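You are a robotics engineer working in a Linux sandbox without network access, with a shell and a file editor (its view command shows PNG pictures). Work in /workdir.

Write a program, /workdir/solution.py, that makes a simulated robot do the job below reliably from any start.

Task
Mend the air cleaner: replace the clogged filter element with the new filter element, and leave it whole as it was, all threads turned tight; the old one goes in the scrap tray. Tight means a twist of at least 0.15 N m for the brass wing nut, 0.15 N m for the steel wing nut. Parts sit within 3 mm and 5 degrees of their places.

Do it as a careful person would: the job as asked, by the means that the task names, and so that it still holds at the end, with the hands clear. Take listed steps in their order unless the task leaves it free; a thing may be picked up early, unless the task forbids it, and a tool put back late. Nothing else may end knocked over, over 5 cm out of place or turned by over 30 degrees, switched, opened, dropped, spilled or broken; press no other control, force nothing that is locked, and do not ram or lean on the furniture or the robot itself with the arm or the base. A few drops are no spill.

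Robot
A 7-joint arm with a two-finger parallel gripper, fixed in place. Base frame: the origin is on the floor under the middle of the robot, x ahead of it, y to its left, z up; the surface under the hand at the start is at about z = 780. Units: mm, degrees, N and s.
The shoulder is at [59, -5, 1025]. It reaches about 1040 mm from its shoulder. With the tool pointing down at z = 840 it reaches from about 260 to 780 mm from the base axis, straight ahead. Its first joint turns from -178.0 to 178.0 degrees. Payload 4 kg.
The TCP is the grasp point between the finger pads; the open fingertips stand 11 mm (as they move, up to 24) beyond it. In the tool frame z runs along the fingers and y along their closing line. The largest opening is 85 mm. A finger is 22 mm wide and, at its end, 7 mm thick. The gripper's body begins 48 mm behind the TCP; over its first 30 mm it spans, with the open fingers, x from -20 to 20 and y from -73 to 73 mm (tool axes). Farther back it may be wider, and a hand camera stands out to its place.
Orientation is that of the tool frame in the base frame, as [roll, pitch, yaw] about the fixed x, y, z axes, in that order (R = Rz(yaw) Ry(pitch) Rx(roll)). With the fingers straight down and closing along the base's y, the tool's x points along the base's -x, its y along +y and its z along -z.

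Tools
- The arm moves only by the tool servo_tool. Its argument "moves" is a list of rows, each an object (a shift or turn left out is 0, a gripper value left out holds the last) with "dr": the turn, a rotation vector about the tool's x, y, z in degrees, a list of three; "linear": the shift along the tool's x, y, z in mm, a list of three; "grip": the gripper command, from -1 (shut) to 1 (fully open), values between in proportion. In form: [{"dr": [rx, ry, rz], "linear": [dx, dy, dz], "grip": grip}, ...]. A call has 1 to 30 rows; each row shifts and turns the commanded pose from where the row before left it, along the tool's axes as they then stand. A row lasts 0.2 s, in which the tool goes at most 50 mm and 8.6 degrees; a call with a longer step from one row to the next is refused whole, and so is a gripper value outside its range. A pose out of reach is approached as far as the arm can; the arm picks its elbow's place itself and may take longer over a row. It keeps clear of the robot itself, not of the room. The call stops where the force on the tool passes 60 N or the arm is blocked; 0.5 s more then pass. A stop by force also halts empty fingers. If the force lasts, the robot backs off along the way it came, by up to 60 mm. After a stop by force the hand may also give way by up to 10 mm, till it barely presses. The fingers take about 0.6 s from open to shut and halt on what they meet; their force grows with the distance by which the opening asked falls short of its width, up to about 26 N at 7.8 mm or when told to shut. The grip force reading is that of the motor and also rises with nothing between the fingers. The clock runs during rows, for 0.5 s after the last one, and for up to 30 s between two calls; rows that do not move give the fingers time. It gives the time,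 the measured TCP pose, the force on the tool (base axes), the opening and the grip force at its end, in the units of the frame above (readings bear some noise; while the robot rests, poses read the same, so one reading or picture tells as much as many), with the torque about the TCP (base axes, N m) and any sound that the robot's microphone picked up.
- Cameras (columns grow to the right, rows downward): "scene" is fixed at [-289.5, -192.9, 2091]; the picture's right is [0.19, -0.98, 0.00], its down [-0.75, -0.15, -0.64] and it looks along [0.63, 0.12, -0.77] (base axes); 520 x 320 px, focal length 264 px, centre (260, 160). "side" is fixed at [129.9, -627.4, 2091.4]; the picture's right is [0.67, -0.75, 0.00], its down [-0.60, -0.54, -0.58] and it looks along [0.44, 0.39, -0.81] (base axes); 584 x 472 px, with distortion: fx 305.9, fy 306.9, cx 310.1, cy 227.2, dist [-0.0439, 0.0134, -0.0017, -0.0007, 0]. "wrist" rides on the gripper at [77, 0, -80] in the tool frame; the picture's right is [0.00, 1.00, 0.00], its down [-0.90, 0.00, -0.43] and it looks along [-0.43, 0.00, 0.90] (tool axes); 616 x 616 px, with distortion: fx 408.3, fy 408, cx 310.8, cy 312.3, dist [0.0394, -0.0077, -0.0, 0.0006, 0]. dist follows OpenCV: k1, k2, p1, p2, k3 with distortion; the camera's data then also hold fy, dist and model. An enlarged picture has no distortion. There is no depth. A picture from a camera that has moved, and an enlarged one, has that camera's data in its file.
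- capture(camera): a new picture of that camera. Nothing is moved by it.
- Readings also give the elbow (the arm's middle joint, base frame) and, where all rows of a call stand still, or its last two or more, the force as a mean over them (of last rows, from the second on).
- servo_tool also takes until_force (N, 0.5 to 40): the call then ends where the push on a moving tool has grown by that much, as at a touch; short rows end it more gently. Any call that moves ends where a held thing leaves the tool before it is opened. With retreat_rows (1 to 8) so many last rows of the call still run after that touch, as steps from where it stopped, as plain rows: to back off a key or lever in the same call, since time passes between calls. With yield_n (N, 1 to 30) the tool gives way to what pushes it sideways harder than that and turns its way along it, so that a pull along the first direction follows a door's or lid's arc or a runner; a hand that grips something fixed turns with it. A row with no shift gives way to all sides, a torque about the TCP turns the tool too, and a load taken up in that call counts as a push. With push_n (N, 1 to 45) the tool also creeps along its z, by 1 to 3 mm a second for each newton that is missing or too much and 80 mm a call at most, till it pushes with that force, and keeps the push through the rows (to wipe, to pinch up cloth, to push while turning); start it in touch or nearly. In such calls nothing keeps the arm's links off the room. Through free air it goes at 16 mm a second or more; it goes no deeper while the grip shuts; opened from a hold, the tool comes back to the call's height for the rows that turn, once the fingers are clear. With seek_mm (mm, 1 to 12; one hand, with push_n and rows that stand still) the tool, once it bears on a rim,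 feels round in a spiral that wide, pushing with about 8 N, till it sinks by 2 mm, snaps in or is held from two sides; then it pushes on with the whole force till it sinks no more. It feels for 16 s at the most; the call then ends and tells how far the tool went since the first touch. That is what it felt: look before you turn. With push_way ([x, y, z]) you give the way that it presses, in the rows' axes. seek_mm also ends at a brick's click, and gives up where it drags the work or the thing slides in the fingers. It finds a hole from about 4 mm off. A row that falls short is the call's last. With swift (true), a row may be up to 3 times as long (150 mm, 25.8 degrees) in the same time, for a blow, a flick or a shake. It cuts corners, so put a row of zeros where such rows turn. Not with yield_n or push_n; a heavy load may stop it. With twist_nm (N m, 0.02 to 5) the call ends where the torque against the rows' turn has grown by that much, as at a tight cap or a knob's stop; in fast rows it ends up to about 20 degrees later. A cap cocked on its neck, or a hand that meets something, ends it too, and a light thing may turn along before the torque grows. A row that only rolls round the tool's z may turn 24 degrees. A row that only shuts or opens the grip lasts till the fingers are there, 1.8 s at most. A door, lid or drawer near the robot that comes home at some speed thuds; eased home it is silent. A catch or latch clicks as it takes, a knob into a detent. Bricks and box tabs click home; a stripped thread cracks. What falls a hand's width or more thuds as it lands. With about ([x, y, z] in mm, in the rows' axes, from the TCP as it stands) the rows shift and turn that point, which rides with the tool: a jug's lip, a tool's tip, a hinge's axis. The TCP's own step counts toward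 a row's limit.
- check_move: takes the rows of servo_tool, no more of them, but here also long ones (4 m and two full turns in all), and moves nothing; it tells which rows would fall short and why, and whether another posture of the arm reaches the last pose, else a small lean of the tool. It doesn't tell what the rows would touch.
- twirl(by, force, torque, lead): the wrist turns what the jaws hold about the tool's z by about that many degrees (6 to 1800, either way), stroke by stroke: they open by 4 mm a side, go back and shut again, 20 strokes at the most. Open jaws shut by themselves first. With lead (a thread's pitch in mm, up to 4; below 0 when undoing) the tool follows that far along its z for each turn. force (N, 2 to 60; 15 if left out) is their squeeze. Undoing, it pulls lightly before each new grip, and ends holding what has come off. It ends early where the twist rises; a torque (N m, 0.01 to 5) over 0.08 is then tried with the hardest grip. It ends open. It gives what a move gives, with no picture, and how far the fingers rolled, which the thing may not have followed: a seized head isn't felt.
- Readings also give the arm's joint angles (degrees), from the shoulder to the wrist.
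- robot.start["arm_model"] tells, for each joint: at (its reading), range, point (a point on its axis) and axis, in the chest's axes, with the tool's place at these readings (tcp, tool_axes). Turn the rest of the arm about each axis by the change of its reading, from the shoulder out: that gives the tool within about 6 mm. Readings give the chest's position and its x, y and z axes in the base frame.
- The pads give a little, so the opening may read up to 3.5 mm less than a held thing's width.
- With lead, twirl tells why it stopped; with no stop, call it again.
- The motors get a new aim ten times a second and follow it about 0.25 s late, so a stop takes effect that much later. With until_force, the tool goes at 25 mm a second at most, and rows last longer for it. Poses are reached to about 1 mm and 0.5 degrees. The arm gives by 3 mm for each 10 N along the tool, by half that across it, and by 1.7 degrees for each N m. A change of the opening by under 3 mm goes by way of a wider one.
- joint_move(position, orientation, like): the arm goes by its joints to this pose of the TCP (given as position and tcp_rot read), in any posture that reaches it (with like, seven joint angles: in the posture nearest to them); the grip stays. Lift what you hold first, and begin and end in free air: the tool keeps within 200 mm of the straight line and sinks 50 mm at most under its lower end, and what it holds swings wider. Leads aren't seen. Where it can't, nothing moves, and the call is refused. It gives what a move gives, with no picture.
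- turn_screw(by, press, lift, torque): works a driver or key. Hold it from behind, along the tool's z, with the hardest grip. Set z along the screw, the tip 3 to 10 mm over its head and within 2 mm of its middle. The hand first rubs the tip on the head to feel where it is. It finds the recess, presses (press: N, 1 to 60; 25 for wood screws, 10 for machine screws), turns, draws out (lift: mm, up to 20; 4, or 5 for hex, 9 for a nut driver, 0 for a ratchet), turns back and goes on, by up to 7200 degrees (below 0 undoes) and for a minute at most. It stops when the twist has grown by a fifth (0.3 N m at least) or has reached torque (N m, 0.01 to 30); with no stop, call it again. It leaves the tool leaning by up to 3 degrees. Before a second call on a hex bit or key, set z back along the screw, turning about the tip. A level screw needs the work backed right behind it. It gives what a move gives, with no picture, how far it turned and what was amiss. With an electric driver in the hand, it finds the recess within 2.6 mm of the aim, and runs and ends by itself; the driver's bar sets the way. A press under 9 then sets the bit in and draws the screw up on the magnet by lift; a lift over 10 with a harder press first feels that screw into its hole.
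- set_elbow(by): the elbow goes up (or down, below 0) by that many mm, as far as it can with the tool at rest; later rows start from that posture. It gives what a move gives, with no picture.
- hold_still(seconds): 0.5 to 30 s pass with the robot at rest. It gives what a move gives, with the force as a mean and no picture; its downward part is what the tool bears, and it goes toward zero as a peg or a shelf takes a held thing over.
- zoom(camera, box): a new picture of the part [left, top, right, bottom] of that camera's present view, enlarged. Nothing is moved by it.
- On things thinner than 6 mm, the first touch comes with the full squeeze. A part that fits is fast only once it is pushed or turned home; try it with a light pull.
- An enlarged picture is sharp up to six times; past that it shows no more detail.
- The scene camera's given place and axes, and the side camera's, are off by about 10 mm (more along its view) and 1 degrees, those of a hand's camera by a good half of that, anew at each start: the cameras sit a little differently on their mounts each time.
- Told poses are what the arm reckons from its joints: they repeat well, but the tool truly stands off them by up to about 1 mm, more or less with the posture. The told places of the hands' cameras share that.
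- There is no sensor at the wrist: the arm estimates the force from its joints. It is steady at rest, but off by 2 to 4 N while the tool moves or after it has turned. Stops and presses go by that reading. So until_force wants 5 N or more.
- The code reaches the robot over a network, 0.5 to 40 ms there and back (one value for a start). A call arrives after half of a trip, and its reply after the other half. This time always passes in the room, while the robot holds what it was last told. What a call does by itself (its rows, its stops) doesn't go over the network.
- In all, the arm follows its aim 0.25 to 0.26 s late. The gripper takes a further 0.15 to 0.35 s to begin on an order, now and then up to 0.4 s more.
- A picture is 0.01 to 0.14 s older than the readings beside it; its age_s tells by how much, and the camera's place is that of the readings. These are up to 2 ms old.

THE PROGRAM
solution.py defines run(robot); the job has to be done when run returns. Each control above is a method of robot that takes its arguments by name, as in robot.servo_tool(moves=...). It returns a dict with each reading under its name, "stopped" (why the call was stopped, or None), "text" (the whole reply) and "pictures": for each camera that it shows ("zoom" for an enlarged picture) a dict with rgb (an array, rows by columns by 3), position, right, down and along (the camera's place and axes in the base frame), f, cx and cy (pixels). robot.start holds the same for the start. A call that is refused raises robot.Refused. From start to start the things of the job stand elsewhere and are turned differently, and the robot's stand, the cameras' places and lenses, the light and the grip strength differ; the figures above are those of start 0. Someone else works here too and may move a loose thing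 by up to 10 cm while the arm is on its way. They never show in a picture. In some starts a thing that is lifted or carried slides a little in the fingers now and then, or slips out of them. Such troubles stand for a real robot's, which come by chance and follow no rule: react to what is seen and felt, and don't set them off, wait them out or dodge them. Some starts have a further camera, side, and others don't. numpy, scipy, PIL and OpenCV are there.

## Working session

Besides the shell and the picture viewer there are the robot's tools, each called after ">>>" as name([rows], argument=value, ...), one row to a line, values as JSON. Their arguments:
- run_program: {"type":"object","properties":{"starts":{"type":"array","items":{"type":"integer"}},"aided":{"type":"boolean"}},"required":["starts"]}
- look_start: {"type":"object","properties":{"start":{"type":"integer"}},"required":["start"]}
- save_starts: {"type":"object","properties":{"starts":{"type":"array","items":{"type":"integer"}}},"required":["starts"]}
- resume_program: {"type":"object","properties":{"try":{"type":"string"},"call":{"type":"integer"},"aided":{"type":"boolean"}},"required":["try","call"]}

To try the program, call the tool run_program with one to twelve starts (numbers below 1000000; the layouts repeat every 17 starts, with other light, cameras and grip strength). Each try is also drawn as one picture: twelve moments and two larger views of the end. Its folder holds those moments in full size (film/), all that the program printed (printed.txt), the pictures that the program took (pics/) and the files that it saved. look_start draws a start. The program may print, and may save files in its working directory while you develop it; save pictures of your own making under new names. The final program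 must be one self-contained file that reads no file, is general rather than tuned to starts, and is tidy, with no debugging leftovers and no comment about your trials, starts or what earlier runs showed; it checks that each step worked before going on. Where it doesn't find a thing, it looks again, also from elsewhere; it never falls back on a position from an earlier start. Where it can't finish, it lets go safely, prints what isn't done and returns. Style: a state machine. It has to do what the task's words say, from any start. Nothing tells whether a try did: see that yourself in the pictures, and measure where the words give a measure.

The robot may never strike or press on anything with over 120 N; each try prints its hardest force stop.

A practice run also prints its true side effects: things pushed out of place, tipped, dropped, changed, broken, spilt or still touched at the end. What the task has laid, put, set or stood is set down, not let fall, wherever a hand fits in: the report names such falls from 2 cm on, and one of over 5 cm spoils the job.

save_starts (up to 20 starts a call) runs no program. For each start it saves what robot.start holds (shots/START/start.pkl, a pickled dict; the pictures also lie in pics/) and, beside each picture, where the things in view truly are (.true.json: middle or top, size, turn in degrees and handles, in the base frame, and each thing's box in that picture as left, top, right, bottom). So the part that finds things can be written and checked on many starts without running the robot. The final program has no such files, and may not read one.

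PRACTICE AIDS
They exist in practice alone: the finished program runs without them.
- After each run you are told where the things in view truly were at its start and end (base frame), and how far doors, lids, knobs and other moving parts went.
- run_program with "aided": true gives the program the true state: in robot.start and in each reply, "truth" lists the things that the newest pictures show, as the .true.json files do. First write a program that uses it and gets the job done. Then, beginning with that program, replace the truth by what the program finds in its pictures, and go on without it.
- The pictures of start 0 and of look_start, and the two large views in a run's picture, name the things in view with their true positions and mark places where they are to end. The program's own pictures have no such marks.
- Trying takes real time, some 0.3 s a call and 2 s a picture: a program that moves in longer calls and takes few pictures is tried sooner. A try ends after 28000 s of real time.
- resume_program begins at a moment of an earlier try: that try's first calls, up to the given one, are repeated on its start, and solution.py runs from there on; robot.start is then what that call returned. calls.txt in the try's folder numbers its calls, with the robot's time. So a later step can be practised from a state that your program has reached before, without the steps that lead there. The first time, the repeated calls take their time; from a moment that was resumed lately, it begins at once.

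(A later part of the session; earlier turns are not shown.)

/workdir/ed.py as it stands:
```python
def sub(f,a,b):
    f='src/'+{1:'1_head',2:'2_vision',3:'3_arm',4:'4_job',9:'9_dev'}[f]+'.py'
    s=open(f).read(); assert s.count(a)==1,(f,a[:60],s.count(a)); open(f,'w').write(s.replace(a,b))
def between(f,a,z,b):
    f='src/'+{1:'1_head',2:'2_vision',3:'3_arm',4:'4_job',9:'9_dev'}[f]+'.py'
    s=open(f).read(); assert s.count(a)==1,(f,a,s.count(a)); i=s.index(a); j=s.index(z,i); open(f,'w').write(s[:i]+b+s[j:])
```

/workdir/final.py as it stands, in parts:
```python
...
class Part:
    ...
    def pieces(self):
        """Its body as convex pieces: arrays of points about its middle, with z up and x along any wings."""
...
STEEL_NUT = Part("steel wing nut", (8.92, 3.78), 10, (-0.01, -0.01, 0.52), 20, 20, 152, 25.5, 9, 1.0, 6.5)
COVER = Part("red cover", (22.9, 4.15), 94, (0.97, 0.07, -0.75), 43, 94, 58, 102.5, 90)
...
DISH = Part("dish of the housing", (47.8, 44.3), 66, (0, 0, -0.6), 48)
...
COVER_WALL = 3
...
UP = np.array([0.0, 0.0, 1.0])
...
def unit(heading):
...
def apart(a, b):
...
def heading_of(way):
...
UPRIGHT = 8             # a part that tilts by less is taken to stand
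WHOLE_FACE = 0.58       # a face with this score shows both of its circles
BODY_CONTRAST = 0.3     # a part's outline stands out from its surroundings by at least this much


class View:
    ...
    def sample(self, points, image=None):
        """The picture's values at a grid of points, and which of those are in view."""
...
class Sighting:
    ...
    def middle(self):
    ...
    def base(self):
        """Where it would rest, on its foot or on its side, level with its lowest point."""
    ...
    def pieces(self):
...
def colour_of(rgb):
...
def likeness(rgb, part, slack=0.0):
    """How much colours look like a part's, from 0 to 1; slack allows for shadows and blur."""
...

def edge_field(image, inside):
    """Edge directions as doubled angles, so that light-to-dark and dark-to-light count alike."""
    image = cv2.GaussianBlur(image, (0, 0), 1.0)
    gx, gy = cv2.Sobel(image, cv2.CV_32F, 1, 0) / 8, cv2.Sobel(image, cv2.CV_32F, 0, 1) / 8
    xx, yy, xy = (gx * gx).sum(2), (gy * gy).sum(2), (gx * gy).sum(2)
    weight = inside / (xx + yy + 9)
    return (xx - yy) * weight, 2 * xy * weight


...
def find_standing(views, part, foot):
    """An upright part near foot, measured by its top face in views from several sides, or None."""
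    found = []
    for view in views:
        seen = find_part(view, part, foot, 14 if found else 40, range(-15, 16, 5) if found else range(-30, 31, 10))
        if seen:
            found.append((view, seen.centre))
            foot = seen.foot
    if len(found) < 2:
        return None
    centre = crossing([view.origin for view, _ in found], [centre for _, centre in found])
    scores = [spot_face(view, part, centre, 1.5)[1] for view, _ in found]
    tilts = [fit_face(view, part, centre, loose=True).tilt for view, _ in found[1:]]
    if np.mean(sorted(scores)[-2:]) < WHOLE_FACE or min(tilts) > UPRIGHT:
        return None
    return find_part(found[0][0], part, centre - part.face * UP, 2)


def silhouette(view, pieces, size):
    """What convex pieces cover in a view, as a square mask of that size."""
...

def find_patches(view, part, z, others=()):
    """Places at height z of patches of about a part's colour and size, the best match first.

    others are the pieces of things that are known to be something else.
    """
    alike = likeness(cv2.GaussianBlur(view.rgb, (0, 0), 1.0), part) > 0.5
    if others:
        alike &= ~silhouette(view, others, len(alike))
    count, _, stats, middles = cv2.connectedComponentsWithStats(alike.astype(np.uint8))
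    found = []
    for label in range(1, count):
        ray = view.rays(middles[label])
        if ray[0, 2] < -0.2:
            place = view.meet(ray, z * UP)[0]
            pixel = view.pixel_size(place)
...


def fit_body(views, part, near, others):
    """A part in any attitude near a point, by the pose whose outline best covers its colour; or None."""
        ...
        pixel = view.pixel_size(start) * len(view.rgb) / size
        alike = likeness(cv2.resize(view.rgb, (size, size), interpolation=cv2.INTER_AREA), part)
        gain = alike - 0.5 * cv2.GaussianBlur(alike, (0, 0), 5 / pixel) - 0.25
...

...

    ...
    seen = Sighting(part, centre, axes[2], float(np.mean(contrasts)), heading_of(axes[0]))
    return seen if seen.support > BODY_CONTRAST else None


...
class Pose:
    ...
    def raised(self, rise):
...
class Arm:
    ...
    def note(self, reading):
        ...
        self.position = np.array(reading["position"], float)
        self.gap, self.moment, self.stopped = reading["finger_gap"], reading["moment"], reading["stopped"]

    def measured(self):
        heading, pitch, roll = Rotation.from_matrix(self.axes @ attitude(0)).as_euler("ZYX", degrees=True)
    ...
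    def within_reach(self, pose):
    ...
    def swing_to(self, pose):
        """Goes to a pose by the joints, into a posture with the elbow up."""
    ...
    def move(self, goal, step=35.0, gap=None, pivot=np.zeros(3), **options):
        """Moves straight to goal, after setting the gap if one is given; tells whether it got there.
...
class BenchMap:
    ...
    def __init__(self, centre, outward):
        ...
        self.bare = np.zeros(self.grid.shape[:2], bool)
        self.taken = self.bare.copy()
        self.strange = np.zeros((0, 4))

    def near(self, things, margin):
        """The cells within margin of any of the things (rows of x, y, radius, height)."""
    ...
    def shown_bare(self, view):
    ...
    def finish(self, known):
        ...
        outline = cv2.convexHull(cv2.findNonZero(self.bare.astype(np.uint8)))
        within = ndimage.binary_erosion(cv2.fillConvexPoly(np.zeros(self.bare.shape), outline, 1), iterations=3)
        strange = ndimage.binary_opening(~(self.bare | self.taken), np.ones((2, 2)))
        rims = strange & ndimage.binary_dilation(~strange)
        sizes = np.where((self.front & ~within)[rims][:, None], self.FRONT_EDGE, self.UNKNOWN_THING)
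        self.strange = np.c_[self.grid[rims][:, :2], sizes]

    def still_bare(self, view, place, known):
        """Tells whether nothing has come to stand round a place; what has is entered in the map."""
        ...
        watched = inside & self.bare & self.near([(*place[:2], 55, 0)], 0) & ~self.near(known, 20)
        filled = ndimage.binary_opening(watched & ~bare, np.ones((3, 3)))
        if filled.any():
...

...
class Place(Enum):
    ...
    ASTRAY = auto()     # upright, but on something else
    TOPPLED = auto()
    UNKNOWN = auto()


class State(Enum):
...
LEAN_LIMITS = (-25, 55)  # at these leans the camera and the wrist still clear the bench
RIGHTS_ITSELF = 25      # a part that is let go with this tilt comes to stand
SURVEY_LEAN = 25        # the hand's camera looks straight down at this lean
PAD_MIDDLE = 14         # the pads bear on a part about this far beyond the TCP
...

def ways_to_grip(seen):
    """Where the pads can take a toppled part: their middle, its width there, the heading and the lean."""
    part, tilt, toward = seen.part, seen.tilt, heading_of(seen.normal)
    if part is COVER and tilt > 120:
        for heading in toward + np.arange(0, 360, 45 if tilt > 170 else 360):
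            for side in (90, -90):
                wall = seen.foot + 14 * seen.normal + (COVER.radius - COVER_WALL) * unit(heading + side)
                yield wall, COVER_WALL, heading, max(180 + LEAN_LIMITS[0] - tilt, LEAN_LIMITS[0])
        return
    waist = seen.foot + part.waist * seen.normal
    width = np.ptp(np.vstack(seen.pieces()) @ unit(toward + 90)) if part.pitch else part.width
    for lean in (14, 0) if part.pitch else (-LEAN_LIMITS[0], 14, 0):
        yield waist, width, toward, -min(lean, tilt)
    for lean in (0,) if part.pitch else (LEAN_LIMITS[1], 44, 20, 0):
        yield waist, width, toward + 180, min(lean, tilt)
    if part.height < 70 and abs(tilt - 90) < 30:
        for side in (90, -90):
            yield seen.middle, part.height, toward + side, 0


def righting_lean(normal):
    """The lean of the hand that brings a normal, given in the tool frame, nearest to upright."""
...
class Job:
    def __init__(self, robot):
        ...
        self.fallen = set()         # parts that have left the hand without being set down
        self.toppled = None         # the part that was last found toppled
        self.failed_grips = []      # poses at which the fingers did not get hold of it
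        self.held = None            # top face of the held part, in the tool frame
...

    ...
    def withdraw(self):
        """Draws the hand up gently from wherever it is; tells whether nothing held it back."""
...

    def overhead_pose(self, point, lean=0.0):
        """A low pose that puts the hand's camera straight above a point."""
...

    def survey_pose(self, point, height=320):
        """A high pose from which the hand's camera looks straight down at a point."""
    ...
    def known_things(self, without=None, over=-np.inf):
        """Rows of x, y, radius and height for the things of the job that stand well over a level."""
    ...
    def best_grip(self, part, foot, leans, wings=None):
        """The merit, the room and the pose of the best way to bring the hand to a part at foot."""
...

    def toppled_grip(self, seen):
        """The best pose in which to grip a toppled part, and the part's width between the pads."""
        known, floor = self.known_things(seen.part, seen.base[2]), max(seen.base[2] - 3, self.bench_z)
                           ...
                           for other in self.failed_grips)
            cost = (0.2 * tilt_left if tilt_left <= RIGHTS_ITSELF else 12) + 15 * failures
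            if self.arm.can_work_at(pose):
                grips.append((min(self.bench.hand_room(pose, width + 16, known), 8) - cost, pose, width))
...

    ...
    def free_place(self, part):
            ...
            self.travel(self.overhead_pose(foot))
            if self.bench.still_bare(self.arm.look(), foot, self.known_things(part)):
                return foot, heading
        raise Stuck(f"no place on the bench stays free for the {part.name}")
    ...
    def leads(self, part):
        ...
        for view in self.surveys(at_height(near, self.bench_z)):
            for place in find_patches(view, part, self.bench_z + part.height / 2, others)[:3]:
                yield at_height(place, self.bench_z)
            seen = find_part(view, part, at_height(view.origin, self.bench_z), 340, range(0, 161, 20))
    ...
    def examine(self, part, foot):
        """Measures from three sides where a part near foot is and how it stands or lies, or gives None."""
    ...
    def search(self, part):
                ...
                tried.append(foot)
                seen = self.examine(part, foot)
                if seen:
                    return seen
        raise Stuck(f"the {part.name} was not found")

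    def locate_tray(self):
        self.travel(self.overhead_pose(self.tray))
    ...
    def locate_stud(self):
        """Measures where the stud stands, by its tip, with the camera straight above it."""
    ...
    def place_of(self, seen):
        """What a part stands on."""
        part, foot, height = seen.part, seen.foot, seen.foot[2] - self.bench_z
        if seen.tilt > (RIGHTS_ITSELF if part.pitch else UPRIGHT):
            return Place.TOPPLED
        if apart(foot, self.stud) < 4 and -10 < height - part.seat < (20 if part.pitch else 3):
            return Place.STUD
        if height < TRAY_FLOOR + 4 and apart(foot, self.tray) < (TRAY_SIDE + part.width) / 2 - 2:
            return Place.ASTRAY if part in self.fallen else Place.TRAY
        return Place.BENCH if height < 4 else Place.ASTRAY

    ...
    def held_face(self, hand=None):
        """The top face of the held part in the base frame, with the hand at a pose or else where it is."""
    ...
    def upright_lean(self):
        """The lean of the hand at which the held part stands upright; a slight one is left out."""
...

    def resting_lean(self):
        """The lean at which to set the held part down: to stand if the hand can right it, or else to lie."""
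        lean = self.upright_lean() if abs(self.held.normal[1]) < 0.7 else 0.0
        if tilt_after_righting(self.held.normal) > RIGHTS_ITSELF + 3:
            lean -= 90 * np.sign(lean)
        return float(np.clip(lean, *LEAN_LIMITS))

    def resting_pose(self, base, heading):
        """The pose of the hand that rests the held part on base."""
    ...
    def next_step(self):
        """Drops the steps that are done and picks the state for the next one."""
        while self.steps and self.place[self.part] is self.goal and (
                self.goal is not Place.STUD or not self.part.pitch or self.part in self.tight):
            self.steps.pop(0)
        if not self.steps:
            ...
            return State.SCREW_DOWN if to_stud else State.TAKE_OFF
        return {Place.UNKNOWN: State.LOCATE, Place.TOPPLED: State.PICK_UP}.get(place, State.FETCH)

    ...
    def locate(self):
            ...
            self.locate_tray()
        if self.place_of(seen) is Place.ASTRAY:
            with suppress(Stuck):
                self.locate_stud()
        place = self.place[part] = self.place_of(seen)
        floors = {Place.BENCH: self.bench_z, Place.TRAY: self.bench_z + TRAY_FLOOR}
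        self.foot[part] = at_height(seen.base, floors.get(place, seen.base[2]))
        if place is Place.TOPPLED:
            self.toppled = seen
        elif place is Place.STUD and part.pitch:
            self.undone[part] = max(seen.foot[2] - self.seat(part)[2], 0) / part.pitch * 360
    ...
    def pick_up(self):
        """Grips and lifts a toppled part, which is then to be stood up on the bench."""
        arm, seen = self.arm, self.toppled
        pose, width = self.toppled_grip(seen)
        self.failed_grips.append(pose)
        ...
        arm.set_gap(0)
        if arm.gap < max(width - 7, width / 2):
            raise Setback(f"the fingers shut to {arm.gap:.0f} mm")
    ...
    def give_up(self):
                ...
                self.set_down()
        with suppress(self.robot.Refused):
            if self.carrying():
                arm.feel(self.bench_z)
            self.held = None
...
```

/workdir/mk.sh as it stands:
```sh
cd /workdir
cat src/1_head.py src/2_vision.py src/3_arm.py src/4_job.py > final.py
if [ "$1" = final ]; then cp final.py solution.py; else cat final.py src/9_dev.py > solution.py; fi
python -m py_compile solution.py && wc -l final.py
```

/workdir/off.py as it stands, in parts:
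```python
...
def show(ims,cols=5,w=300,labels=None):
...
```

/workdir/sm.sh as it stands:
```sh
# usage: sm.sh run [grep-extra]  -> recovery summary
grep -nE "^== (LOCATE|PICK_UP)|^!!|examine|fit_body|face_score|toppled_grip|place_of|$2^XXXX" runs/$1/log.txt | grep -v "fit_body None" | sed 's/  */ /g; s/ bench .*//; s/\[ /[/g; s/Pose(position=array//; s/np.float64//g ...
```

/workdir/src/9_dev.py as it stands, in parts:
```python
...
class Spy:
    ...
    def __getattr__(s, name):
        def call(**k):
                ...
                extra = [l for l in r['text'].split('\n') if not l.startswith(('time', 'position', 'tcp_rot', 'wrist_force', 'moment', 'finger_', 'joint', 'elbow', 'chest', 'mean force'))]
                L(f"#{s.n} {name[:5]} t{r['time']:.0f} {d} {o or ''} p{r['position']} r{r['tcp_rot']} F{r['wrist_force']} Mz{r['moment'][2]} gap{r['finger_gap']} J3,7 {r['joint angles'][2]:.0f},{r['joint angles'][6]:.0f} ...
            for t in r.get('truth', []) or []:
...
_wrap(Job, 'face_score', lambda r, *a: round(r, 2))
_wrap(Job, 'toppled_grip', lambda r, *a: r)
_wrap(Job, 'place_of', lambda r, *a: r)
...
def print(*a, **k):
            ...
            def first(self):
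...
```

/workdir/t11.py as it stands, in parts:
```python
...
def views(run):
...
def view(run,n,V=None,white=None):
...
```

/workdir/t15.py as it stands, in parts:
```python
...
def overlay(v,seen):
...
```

View /workdir/v/m.png

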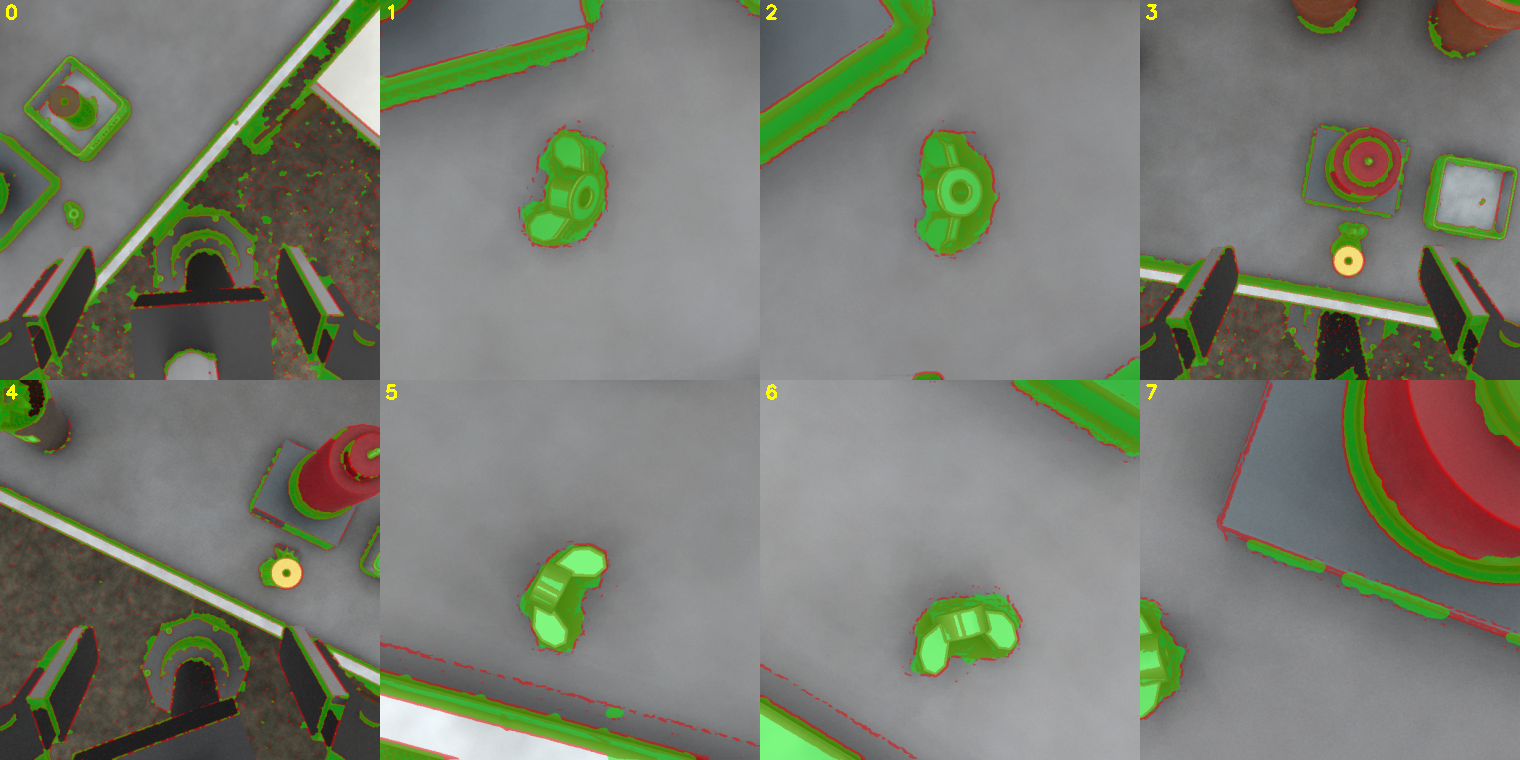

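```bash
cd /workdir && cat > t18.py <<'E'
from t15 import *
def lustre(rgb, pixel):
    smooth=cv2.GaussianBlur(rgb,(0,0),0.8)
    logs = colour_of(smooth)
    n=2*int(11/pixel)+1
    lift = cv2.morphologyEx(logs[...,2], cv2.MORPH_TOPHAT, cv2.getStructuringElement(cv2.MORPH_ELLIPSE,(n,n)))
    return np.clip(lift/0.25,0,1)*(np.linalg.norm(logs[...,:2],axis=-1)<0.14)*(logs[...,2]>-0.35)
ims=[]
for run,ns in (('026_start0',(126,127,128,129)),('026_start3',(27,21)),('024_start2',(28,167))):
    V=views(run)
    for n in ns:
        v=view(run,n,V); px=(v.origin[2]-790)/v.focal[0]
        rgb=v.rgb if px>.5 else cv2.resize(v.rgb,(200,200),interpolation=cv2.INTER_AREA); px*=len(v.rgb)/len(rgb)
        b=lustre(rgb,px)
        im=np.clip(rgb,0,255)*0.6; im[...,1]+=b*100
        ims.append(im)
show(ims,4,380)
E
python t18.py
```

```text
(no output)
```

View /workdir/v/m.png

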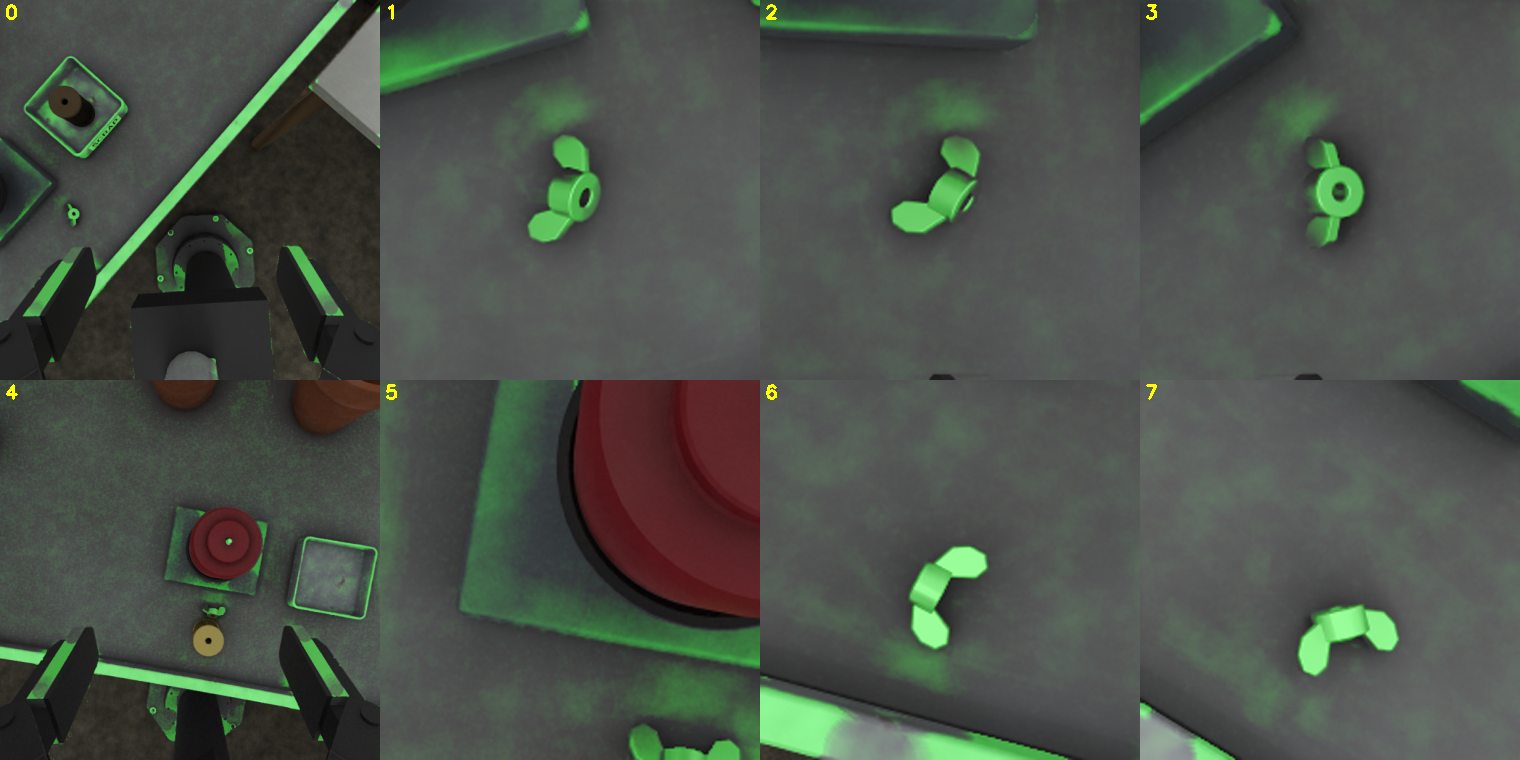

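```bash
cd /workdir && cat > e1.py <<'E'
from ed import *
sub(2,'''def edge_field(image, inside):''','''def presence(rgb, part, pixel):
    """Where a picture seems to show a part, from 0 to 1. pixel is the size of a pixel in mm."""
    if part is not STEEL_NUT:
        return likeness(rgb, part)
    # Bare steel may mirror the bench's own grey, but it is still brighter than the shadow round it.
    colour = colour_of(rgb)
    lustre = cv2.morphologyEx(colour[..., 2], cv2.MORPH_TOPHAT, np.ones((2 * int(10 / pixel) + 1,) * 2))
    return np.clip(lustre / 0.25, 0, 1) * (np.linalg.norm(colour[..., :2], axis=-1) < 0.14) * (colour[..., 2] > -0.35)


def edge_field(image, inside):''')
sub(2,'''    alike = likeness(cv2.GaussianBlur(view.rgb, (0, 0), 1.0), part) > 0.5
''','''    alike = presence(cv2.GaussianBlur(view.rgb, (0, 0), 1.0), part, abs(view.origin[2] - z) / view.focal[0]) > 0.5
''')
sub(2,"alike = likeness(cv2.resize(view.rgb, (size, size), interpolation=cv2.INTER_AREA), part)","alike = presence(cv2.resize(view.rgb, (size, size), interpolation=cv2.INTER_AREA), part, pixel)")
E
python e1.py; sh mk.sh; cat > t19.py <<'E'
from t15 import *
ims=[]
def triples(run):
    pics=[]; part=None
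    for l in open(f'runs/{run}/log.txt'):
        m=re.search(r'zoom pic(\d+)',l)
        if m: pics.append(int(m[1]))
        m=re.match(r'== LOCATE \S+ (.*) call',l)
        if m: part=PARTS[m[1]]
        if 'find_standing None' in l: t=pics[-3:]
        elif 'find_standing' in l: t=None
        m=re.search(r'examine \[(.*?)\] -> (.*)',l)
        if m and t: yield part,t,np.array(m[1].split(),float),m[2]
if __name__=='__main__':
  for run in ('026_start0','026_start3','026_start4','026_start6','026_start10','026_start12','024_start2'):
    V=views(run)
    for p,t,foot,res in triples(run):
        if p is not STEEL_NUT: continue
        vs=[view(run,n,V) for n in t]
        r=fit_body(vs,p,foot+10*UP,[])
        if r:
            print(run,t[0],foot.round(),r.middle.round(),round(r.tilt),round(heading_of(r.normal)),round(r.base[2],1),round(r.support,2),res[:5],len(ims))
            if r.support>0.35: ims.append(overlay(vs[0],r))
  show(ims,7,220)
  for run,ns,t in (('026_start0',(126,),(239,-311)),('026_start3',(27,37,41),(416,-295))):
    for n in ns: print(run,n,[(round(apart(q,t)),*q[:2].round()) for q in find_patches(view(run,n),STEEL_NUT,790)])
E
python t19.py | sed 's/np.float64//g'
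```

```text
1662 final.py
026_start0 105 [ 205. -313.  780.] [ 241. -311.  785.] 134 13 776.5 0.67 None 0
026_start0 109 [393.  -7. 780.] [354. -10. 866.] 116 -126 852.4 0.32 None 1
026_start0 112 [ 438. -375.  780.] [ 378. -388.  580.] 162 -128 566.0 0.14 None 1
026_start0 115 [ 270. -134.  820.] [ 254. -171.  853.] 152 -56 843.1 0.36 None 1
026_start0 119 [ 360. -108.  920.] [328. -74. 982.] 118 -121 973.8 0.51 None 2
026_start0 123 [ 224. -225.  940.] [ 225. -204.  916.] 41 85 902.4 0.32 None 3
026_start0 127 [ 238. -311.  780.] [ 241. -310.  788.] 116 14 780.2 0.68 None 3
026_start0 131 [  61. -335.  780.] [  72. -322.  799.] 139 136 790.1 0.33 None 4
026_start0 134 [  23. -374.  780.] [  42. -365.  979.] 128 -94 969.9 0.18 None 4
026_start0 137 [-211. -615.  840.] [-182. -584.  796.] 133 -40 786.8 0.38 None 4
026_start0 142 [  -5. -400.  780.] [   9. -391.  988.] 132 -124 973.3 0.2 None 5
026_start0 145 [366. -72. 840.] [343. -64. 957.] 103 -13 948.4 0.39 None 5
026_start3 21 [ 493. -300.  780.] [ 519. -250.  572.] 88 76 563.2 0.13 None 6
026_start3 24 [ 495. -353.  932.] [ 458. -324.  926.] 157 -47 914.1 0.4 None 6
026_start3 28 [ 333. -488.  780.] [ 336. -402.  761.] 25 -116 747.8 0.3 None 7
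026_start3 31 [537.   4. 780.] [548.  11. 933.] 27 138 919.6 0.13 None 7
026_start3 34 [ 457. -160.  920.] [ 449. -141. 1072.] 158 152 1060.6 0.3 None 7
026_start3 42 [ 199. -338.  780.] [ 220. -320.  801.] 37 -48 787.9 0.38 None 7
026_start3 45 [ 524. -476.  780.] [ 515. -408.  795.] 67 14 782.9 0.25 None 8
026_start3 48 [725.  40. 780.] [792. -28. 801.] 150 27 788.2 0.32 None 8
026_start3 55 [ 593. -375.  780.] [ 551. -374.  793.] 131 -113 773.8 0.37 None 8
026_start3 62 [  38. -493.  780.] [  30. -511.  797.] 130 -51 788.4 0.36 None 9
026_start3 65 [ 564. -282.  780.] [ 543. -306.  802.] 163 34 790.7 0.2 None 10
026_start3 68 [ 191. -420.  880.] [ 129. -418. 1207.] 0 0 1196.7 0.0 None 10
026_start3 73 [603.  74. 780.] [578.  37. 799.] 132 -48 790.5 0.41 None 10
026_start3 76 [621. -31. 900.] [596.  38. 846.] 144 -28 834.4 0.23 None 11
026_start12 21 [ 545. -218.  780.] [ 577. -170.  903.] 119 16 887.1 0.1 steel 11
024_start2 24 [ 566. -283.  932.] [ 556. -350.  853.] 27 -100 839.6 0.42 None 11
024_start2 28 [ 424. -206.  780.] [ 419. -200.  790.] 90 -148 780.7 0.76 steel 12
024_start2 31 [ 420. -201.  781.] [ 427. -190.  790.] 94 158 781.0 0.83 steel 13
024_start2 166 [ 445. -212.  780.] [ 422. -211.  789.] 88 -178 779.6 0.83 steel 14
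024_start2 170 [ 414. -212.  780.] [ 394. -149.  809.] 48 -54 795.5 0.37 None 15
024_start2 187 [ 566. -283.  932.] [ 565. -283.  951.] 7 -132 939.6 0.78 steel 16
024_start2 190 [ 565. -284.  940.] [ 565. -283.  951.] 5 -135 940.2 0.78 steel 17
024_start2 193 [ 564. -284.  939.] [ 565. -283.  952.] 7 -140 940.8 0.78 steel 18
026_start0 126 [(271, (-28.0), (-268.0)), (121, (315.0), (-405.0)), (3, (236.0), (-312.0)), (87, (326.0), (-311.0)), (273, (-18.0), (-220.0)), (201, (68.0), (-205.0)), (216, (228.0), (-527.0)), (205, (178.0), (-507.0)), (91, (200.0), (-229.0)), (156, (253.0), (-466.0)), (447, (-168.0), (-496.0)), (215, (69.0), (-180.0)), (64, (273.0), (-365.0)), (460, (-179.0), (-504.0)), (301, (-52.0), (-234.0)), (594, (-276.0), (-607.0)), (181, (99.0), (-197.0)), (239, (1.0), (-290.0)), (512, (-267.0), (-393.0))]
026_start3 27 [(21, (429.0), (-311.0)), (163, (334.0), (-155.0)), (214, (291.0), (-122.0)), (101, (433.0), (-394.0)), (5, (412.0), (-298.0)), (156, (479.0), (-438.0)), (44, (454.0), (-317.0)), (194, (245.0), (-203.0)), (165, (254.0), (-326.0)), (162, (561.0), (-367.0)), (320, (535.0), (2.0)), (140, (312.0), (-390.0)), (193, (338.0), (-119.0)), (118, (496.0), (-382.0)), (275, (143.0), (-319.0))]
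026_start3 37 [(41, (410.0), (-335.0)), (96, (334.0), (-245.0)), (201, (332.0), (-113.0)), (131, (545.0), (-314.0)), (488, (866.0), (-106.0)), (270, (454.0), (-28.0)), (46, (440.0), (-334.0)), (161, (551.0), (-382.0)), (295, (424.0), (-0.0)), (247, (409.0), (-48.0)), (119, (299.0), (-272.0)), (175, (582.0), (-351.0)), (286, (347.0), (-18.0)), (475, (870.0), (-157.0)), (435, (748.0), (-14.0))]
026_start3 41 [(142, (354.0), (-422.0)), (20, (431.0), (-308.0)), (112, (441.0), (-405.0)), (460, (726.0), (44.0)), (216, (355.0), (-88.0)), (256, (308.0), (-63.0)), (210, (524.0), (-475.0)), (0, (416.0), (-295.0)), (297, (271.0), (-35.0)), (307, (307.0), (-8.0)), (168, (565.0), (-373.0)), (98, (510.0), (-268.0)), (237, (358.0), (-65.0)), (329, (238.0), (-19.0)), (249, (227.0), (-133.0)), (259, (230.0), (-114.0))]
```

View /workdir/v/m.png

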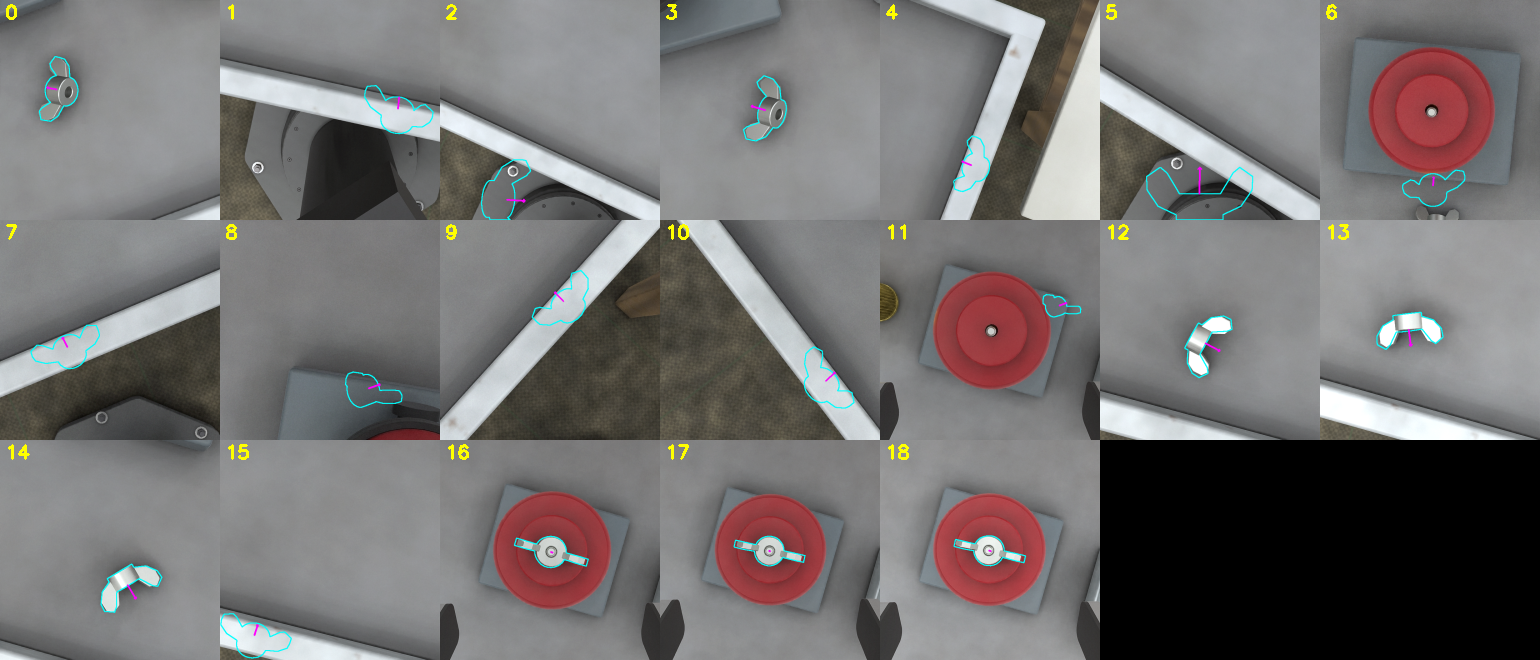

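```bash
cd /workdir && grep -h "^ *fit_body [a-z]" runs/02[456]*/log.txt | grep -v steel | sed 's/foot\[[^]]*\]//; s/ w-\?[0-9]* / /; s/  */ /g; s/toward[-0-9]*//; s/mid\[[^]]*\]//; s/fit_body//' | sort | uniq | tr '\n' ';' | cut -c1-2500; echo; sh sm.sh 026_start4 | grep -v "place_of\|== LOC" | cut -c1-140 | head -30; sh sm.sh 026_start10 | grep -v "== LOC" | uniq -f1| cut -c1-140 | head -40
```

```text
  brass wing nut tilt83.7 sup0.66   base779.7;  clogged filter element tilt3.0 sup0.44   base781.8;  clogged filter element tilt88.1 sup0.66   base777.0;  clogged filter element tilt88.4 sup0.65   base776.3;  clogged filter element tilt88.6 sup0.67   base776.9;  clogged filter element tilt88.8 sup0.68   base777.3;  clogged filter element tilt88.9 sup0.65   base776.7;  clogged filter element tilt90.8 sup0.67   base777.2;  clogged filter element tilt91.3 sup0.67   base777.7;  clogged filter element tilt91.5 sup0.67   base777.8;  clogged filter element tilt91.9 sup0.66   base777.2;  new filter element tilt0.9 sup0.83   base777.4;  red cover tilt0.5 sup0.89   base836.2;  red cover tilt0.7 sup0.89   base835.4;  red cover tilt1.4 sup0.56   base800.1;  red cover tilt149.0 sup0.60   base786.7;  red cover tilt29.6 sup0.88   base837.6;  red cover tilt90.9 sup0.90   base779.1;  red cover tilt91.2 sup0.90   base779.3;  red cover tilt91.9 sup0.81   base777.8;  red cover tilt91.9 sup0.89   base778.5;  red cover tilt92.6 sup0.79   base778.9;  red cover tilt93.4 sup0.81   base778.0;  red cover tilt97.3 sup0.80   base777.1;  retaining plate tilt18.7 sup0.74   base770.1;

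157:!! Setback a move was FORCED DROP
178: examine [381. -228.6 779.7] -> steel wing nut foot[394.21 -250.92 777.94] tilt0.0 sup0.75 w146
353:!! Setback a move was FORCED DROP
374: examine [237.1 -378.9 779.7] -> retaining plate foot[252.52 -377.26 777.58] tilt0.0 sup0.81 w0
443:!! Setback a move was FORCED DROP
459: examine [306.6 -492.4 779.7] -> None
477: fit_body clogged filter element foot[325.76 -548.92 783.02] tilt3.0 sup0.44 w-20 mid[324.32 -549.18 810.49] toward-170 base781.8
480: face_score 0.69
481: face_score 0.43
482: examine [326.23 -553.95 779.7 ] -> clogged filter element foot[325.76 -548.92 783.02] tilt3.0 sup0.44 w-20
557:!! Setback a move was FORCED DROP
572: fit_body new filter element foot[555.97 -117.35 777.71] tilt0.9 sup0.83 w-135 mid[555.61 -117.56 805.21] toward-150 base777.4
575: face_score 0.99
576: face_score 0.43
577: examine [515. -150.3 779.7] -> new filter element foot[555.97 -117.35 777.71] tilt0.9 sup0.83 w-135
915:!! Setback a move was FORCED DROP
937: examine [551.2 -261.6 779.7] -> red cover foot[552.13 -260.84 780.26] tilt0.0 sup1.00 w0
1183: examine [314.87 -508.79 783.7 ] -> clogged filter element foot[316.3 -509.16 784.27] tilt0.0 sup0.68 w0
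1210: examine [459.22 -388.53 931.7 ] -> steel wing nut foot[459.89 -388.29 931.07] tilt0.0 sup0.56 w12
153:!! Setback a move was FORCED DROP
174: examine [501.4 -238.7 779.5] -> steel wing nut foot[483.52 -230.21 779.43] tilt0.0 sup0.74 w154
175: place_of Place.BENCH
196:!! Setback a move was FORCED DROP
217: examine [360.1 -304.9 779.5] -> red cover foot[389.77 -318.11 780.18] tilt0.0 sup0.75 w0
218: place_of Place.BENCH
309:!! Setback a move was FORCED DROP
330: examine [499.5 -229.9 779.5] -> brass wing nut foot[505.64 -250. 777.79] tilt0.0 sup0.56 w166
331: place_of Place.BENCH
356:!! Setback a move was FORCED DROP
372: fit_body retaining plate foot[481.9 -286.97 779.21] tilt18.7 sup0.74 w79 mid[481.22 -288.24 783.47] toward-118 base770.1
375: face_score 0.87
376: face_score 0.43
377: examine [519.8 -245.9 779.5] -> retaining plate foot[481.9 -286.97 779.21] tilt18.7 sup0.74 w79
378: place_of Place.TOPPLED
380:== PICK_UP 05:24:01 retaining plate call 194
381: toppled_grip (([481.22, -288.24, 801.5 ]), heading=61.6, lean=0, roll=0.0), 56.8)
387:!! Setback the fingers shut to 0 mm
410: examine [481.9 -286.97 770.14] -> retaining plate foot[491.9 -293.43 779.06] tilt0.0 sup0.95 w0
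411: place_of Place.BENCH
491:!! Setback a move was FORCED DROP
512: examine [695.5 -226.6 779.5] -> new filter element foot[693.71 -261.34 778.81] tilt0.0 sup0.93 w0
513: place_of Place.BENCH
567:!! Setback a move was FORCED DROP
588: examine [573.3 -226.3 779.5] -> foam sleeve foot[572.05 -225.25 779.18] tilt0.0 sup0.50 w0
589: place_of Place.BENCH
1166: examine [389.27 -517.92 783.5 ] -> clogged filter element foot[389.21 -517.88 782.59] tilt0.0 sup1.00 w0
1170: place_of Place.TRAY
1190: examine [530.85 -388.83 931.5 ] -> steel wing nut foot[531.4 -388.88 930.31] tilt0.0 sup0.66 w6
1191: place_of Place.STUD
```

```bash
cd /workdir && cat > e1.py <<'E'
from ed import *
sub(2,"BODY_CONTRAST = 0.3     # a part's outline stands out from its surroundings by at least this much\n",
"BODY_CONTRAST = 0.3     # a part's outline stands out from its surroundings by at least this much\nSTEEL_CONTRAST = 0.55   # more is asked of the steel nut, since any bright edge looks somewhat like it\n")
sub(2,"    return seen if seen.support > BODY_CONTRAST else None","    return seen if seen.support > (STEEL_CONTRAST if part is STEEL_NUT else BODY_CONTRAST) else None")
sub(2,'''def find_patches(view, part, z, others=()):
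    """Places at height z of patches of about a part's colour and size, the best match first.
''','''def find_patches(view, part, z, others=()):
    """Places at height z of patches of about a part's look and size, the best match first.
''')
# arm
sub(3,'''        self.gap, self.moment, self.stopped = reading["finger_gap"], reading["moment"], reading["stopped"]
''','''        self.gap, self.moment, self.stopped = reading["finger_gap"], reading["moment"], reading["stopped"]
        self.twisted = max(abs(reading["joint angles"][joint]) for joint in (2, 4)) > 75
''')
sub(3,'''        self.taken = self.bare.copy()
''','''        self.taken, self.within = self.bare.copy(), self.bare.copy()
''')
sub(3,'''        within = ndimage.binary_erosion(cv2.fillConvexPoly(np.zeros(self.bare.shape), outline, 1), iterations=3)
''','''        self.within = ndimage.binary_erosion(cv2.fillConvexPoly(np.zeros(self.bare.shape), outline, 1), iterations=3)
''')
sub(3,"(self.front & ~within)","(self.front & ~self.within)")
between(3,"    def still_bare(self, view, place, known):","        filled =",'''    def covers(self, place):
        return bool((self.within & self.near([(*place[:2], 26, 0)], 0)).any())

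    def still_bare(self, view, place, known, held):
        """Tells whether nothing has come to stand round a place; what has is entered in the map."""
        bare, inside = self.shown_bare(view)
        hidden = ndimage.binary_dilation(silhouette(view, held.pieces(), len(view.rgb)), iterations=40)
        inside &= view.sample(self.grid, hidden.astype(np.float32))[0] == 0
        watched = inside & self.bare & self.near([(*place[:2], 55, 0)], 0) & ~self.near(known, 20)
''')
sub(4,"foot, self.known_things(part)):\n                return foot, heading","foot, self.known_things(part), self.held_face()):\n                return foot, heading")
# places
sub(4,"    TOPPLED = auto()\n","    AWKWARD = auto()    # toppled, or too hemmed in for the usual grip\n")
sub(4,"RIGHTS_ITSELF = 25      # a part that is let go with this tilt comes to stand\n","NUT_UPRIGHT = 25        # a nut cannot rest on the bench at a smaller tilt than this, so it stands\n")
between(4,"def ways_to_grip(seen):","    waist = seen.foot",'''def ways_to_grip(seen):
    """Where the pads can take an awkward part: their middle, its width there, the heading and the lean."""
    part, tilt, toward = seen.part, seen.tilt, heading_of(seen.normal)
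    if part is COVER and tilt > 120:
        for heading in toward + np.arange(0, 360, 45 if tilt > 170 else 360):
            for side in (90, -90):
                wall = seen.foot + 14 * seen.normal + (COVER.radius - COVER_WALL) * unit(heading + side)
                yield wall, COVER_WALL, heading, max(180 + LEAN_LIMITS[0] - tilt, LEAN_LIMITS[0])
        return
''')
between(4,"    waist = seen.foot","    if part.height < 70",'''    waist = seen.foot + part.waist * seen.normal
    if not part.pitch:
        ways = [(toward, -min(lean, tilt)) for lean in (-LEAN_LIMITS[0], 14, 0)]
        ways += [(toward + 180, min(lean, tilt)) for lean in (LEAN_LIMITS[1], 44, 20, 0)]
    elif tilt > NUT_UPRIGHT:
        ways = [(toward, -14), (toward, 0), (toward + 180, 0)]
    else:
        ways = [(seen.wings + turn, lean) for turn in range(0, 360, 30) for lean in (0, 20, 40)]
    for heading, lean in ways:
        width = np.ptp(np.vstack(seen.pieces()) @ unit(heading + 90)) if part.pitch else part.width
        yield waist, width, heading, lean
''')
sub(4,"        self.toppled = None         # the part that was last found toppled\n","        self.awkward = None         # the part that was last found in an awkward place\n")
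sub(4,'''    def toppled_grip(self, seen):
        """The best pose in which to grip a toppled part,''','''    def awkward_grip(self, seen):
        """The best pose in which to grip an awkward part,''')
sub(4,"            cost = (0.2 * tilt_left if tilt_left <= RIGHTS_ITSELF else 12) + 15 * failures\n","            cost = 0.2 * min(tilt_left, 70) + 0.05 * max(lean, 0) + 15 * failures\n")
sub(4,'''            for place in find_patches(view, part, self.bench_z + part.height / 2, others)[:3]:
''','''            patches = filter(self.bench.covers, find_patches(view, part, self.bench_z + part.height / 2, others))
            for place in sorted(patches, key=lambda place: apart(place, near))[:5]:
''')
sub(4,'''            if seen:
                yield seen.foot
''','''            if seen and self.bench.covers(seen.foot):
                yield seen.foot
''')
sub(4,'''                seen = self.examine(part, foot)
                if seen:
                    return seen
''','''                seen = self.examine(part, foot)
                if seen and apart(seen.base, foot) > 25:
                    seen = self.examine(part, seen.base)
                if seen:
                    return seen
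''')
sub(4,'''        if seen.tilt > (RIGHTS_ITSELF if part.pitch else UPRIGHT):
            return Place.TOPPLED
''','''        if seen.tilt > (NUT_UPRIGHT if part.pitch else UPRIGHT):
            return Place.AWKWARD
''')
sub(4,'''            return Place.STUD
        if height < TRAY''','''            return Place.STUD
        if part.pitch and self.best_grip(part, foot, [0], seen.wings)[1] < -5:
            return Place.AWKWARD
        if height < TRAY''')
between(4,"    def resting_lean(self):","    def resting_pose",'''    def resting_lean(self):
        """The lean at which to set the held part down, as upright as the hand can bring it."""
        return float(np.clip(self.upright_lean(), *LEAN_LIMITS)) if abs(self.held.normal[1]) < 0.7 else 0.0

''')
sub(4,"Place.TOPPLED: State.PICK_UP}","Place.AWKWARD: State.PICK_UP}")
sub(4,'''        if self.place_of(seen) is Place.ASTRAY:
            with suppress(Stuck):
                self.locate_stud()
        place = self.place[part] = self.place_of(seen)
''','''        if apart(seen.base, self.stud) < 20 and seen.tilt < NUT_UPRIGHT:
            with suppress(Stuck):
                self.locate_stud()
        place = self.place[part] = self.place_of(seen)
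''')
sub(4,'''        if place is Place.TOPPLED:
            self.toppled = seen
''','''        if place is Place.AWKWARD:
            self.awkward = seen
''')
sub(4,'''        """Grips and lifts a toppled part, which is then to be stood up on the bench."""
        arm, seen = self.arm, self.toppled
        pose, width = self.toppled_grip(seen)''','''        """Grips and lifts an awkward part, which is then to be stood up on the bench."""
        arm, seen = self.arm, self.awkward
        pose, width = self.awkward_grip(seen)''')
sub(4,"        if arm.gap < max(width - 7, width / 2):","        if arm.gap < max(min(width, seen.part.width) - 7, COVER_WALL / 2):")
sub(4,'''        """Drops the steps that are done and picks the state for the next one."""
''','''        """Drops the steps that are done and picks the state for the next one."""
        if self.arm.twisted and not self.held:
            self.untwist()
''')
sub(4,'''    def overhead_pose(self, point, lean=0.0):''','''    def untwist(self):
        """Brings the arm back into its usual posture, which a steep lean may have cost it."""
        arm = self.arm
        if self.withdraw():
            arm.move(arm.within_reach(arm.aim.raised(70)))
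            arm.swing_to(self.survey_pose(arm.position))

    def overhead_pose(self, point, lean=0.0):''')
sub(9,"'toppled_grip'","'awkward_grip'")
sub(9,"""J3,7 {r['joint angles'][2]:.0f},{r['joint angles'][6]:.0f}\"""","""J3,7 {r['joint angles'][2]:.0f},{r['joint angles'][4]:.0f},{r['joint angles'][6]:.0f}\"""")
E
python e1.py; sed -i 's/toppled_grip/awkward_grip/' sm.sh; sh mk.sh; grep -n "TOPPLED\|RIGHTS\|toppled" src/*.py; python -m pyflakes final.py 2>/dev/null; grep -n "locate_stud" src/4_job.py
```

```text
1685 final.py
src/1_head.py:29:    waist: float = 0    # how far from its foot the pads grip it when it has toppled
src/4_job.py:9:    AWKWARD = auto()    # toppled, or too hemmed in for the usual grip
359:    def locate_stud(self):
736:        self.locate_stud()
832:                self.locate_stud()
```

```bash
cd /workdir && cat > e1.py <<'E'
from ed import *
sub(4,"        if apart(seen.base, self.stud) < 20 and seen.tilt < NUT_UPRIGHT:\n","        if seen.base[2] > self.bench_z + DISH.face / 2 and self.place_of(seen) is not Place.STUD:\n")
sub(4,'''            arm.swing_to(self.survey_pose(arm.position))
''','''            with suppress(self.robot.Refused):
                arm.swing_to(self.survey_pose(arm.position))
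''')
E
python e1.py; sh mk.sh; grep -n "^== LOCATE" runs/026_start{0,3,6,12,13}/log.txt | cut -c1-90; grep -n "FORCED" runs/026_start{0,3,6,12,13}/log.txt | grep "#" | cut -c1-50
```

```text
1686 final.py
runs/026_start0/log.txt:201:== LOCATE 05:20:57 red cover call 110 bench 780.2 stud [ 354.0
runs/026_start0/log.txt:400:== LOCATE 05:25:09 retaining plate call 217 bench 780.2 stud [
runs/026_start0/log.txt:534:== LOCATE 05:26:36 new filter element call 284 bench 780.2 stu
runs/026_start0/log.txt:630:== LOCATE 05:27:45 foam sleeve call 333 bench 780.2 stud [ 354
runs/026_start0/log.txt:1007:== LOCATE 05:33:27 steel wing nut call 538 bench 780.2 stud [
runs/026_start3/log.txt:158:== LOCATE 05:19:38 steel wing nut call 86 bench 780.0 stud [ 4
runs/026_start6/log.txt:155:== LOCATE 05:19:00 steel wing nut call 86 bench 779.9 stud [ 4
runs/026_start6/log.txt:194:== LOCATE 05:19:23 red cover call 103 bench 779.9 stud [ 424.1
runs/026_start6/log.txt:347:== LOCATE 05:23:21 brass wing nut call 186 bench 779.9 stud [ 
runs/026_start6/log.txt:383:== LOCATE 05:23:42 brass wing nut call 201 bench 779.9 stud [ 
runs/026_start6/log.txt:421:== LOCATE 05:24:00 brass wing nut call 216 bench 779.9 stud [ 
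runs/026_start6/log.txt:459:== LOCATE 05:24:18 brass wing nut call 231 bench 779.9 stud [ 
runs/026_start6/log.txt:497:== LOCATE 05:24:39 brass wing nut call 246 bench 779.9 stud [ 
runs/026_start6/log.txt:534:== LOCATE 05:25:01 brass wing nut call 261 bench 779.9 stud [ 
runs/026_start6/log.txt:568:== LOCATE 05:25:20 brass wing nut call 276 bench 779.9 stud [ 
runs/026_start6/log.txt:605:== LOCATE 05:25:38 brass wing nut call 291 bench 779.9 stud [ 
runs/026_start6/log.txt:641:== LOCATE 05:25:56 brass wing nut call 306 bench 779.9 stud [ 
runs/026_start12/log.txt:161:== LOCATE 05:19:14 steel wing nut call 90 bench 779.7 stud [ 
runs/026_start12/log.txt:241:== LOCATE 05:20:33 red cover call 128 bench 779.7 stud [ 565.
runs/026_start12/log.txt:315:== LOCATE 05:21:43 red cover call 163 bench 779.7 stud [ 565.
runs/026_start12/log.txt:525:== LOCATE 05:26:09 retaining plate call 274 bench 779.7 stud 
runs/026_start12/log.txt:576:== LOCATE 05:26:39 foam sleeve call 295 bench 779.7 stud [ 56
runs/026_start12/log.txt:645:== LOCATE 05:27:16 foam sleeve call 329 bench 779.7 stud [ 56
runs/026_start12/log.txt:739:== LOCATE 05:28:09 clogged filter element call 373 bench 779.
runs/026_start12/log.txt:796:== LOCATE 05:28:47 clogged filter element call 402 bench 779.
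runs/026_start12/log.txt:862:== LOCATE 05:29:35 clogged filter element call 435 bench 779.
runs/026_start12/log.txt:922:== LOCATE 05:30:14 clogged filter element call 464 bench 779.
runs/026_start12/log.txt:983:== LOCATE 05:30:51 clogged filter element call 493 bench 779.
runs/026_start12/log.txt:1043:== LOCATE 05:31:32 clogged filter element call 522 bench 779
runs/026_start12/log.txt:1103:== LOCATE 05:32:17 clogged filter element call 551 bench 779
runs/026_start12/log.txt:1163:== LOCATE 05:32:52 clogged filter element call 580 bench 779
runs/026_start12/log.txt:1223:== LOCATE 05:33:29 clogged filter element call 609 bench 779
runs/026_start13/log.txt:200:== LOCATE 05:19:40 red cover call 107 bench 780.1 stud [ 600.
runs/026_start0/log.txt:395:#216 servo t453 n5 lin
runs/026_start0/log.txt:529:#283 servo t564 n5 lin
runs/026_start0/log.txt:624:#331 servo t632 n9 lin
runs/026_start0/log.txt:1001:#536 servo t982 n9 li
runs/026_start3/log.txt:152:#85 servo t180 n10 lin
runs/026_start6/log.txt:150:#85 servo t187 n14 lin
runs/026_start6/log.txt:342:#185 servo t391 n10 li
runs/026_start12/log.txt:156:#89 servo t191 n11 li
runs/026_start12/log.txt:235:#127 servo t267 n5 li
runs/026_start12/log.txt:520:#273 servo t588 n5 li
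runs/026_start12/log.txt:571:#294 servo t622 n5 li
runs/026_start12/log.txt:733:#372 servo t733 n12 l
runs/026_start13/log.txt:194:#106 servo t220 n13 l
```

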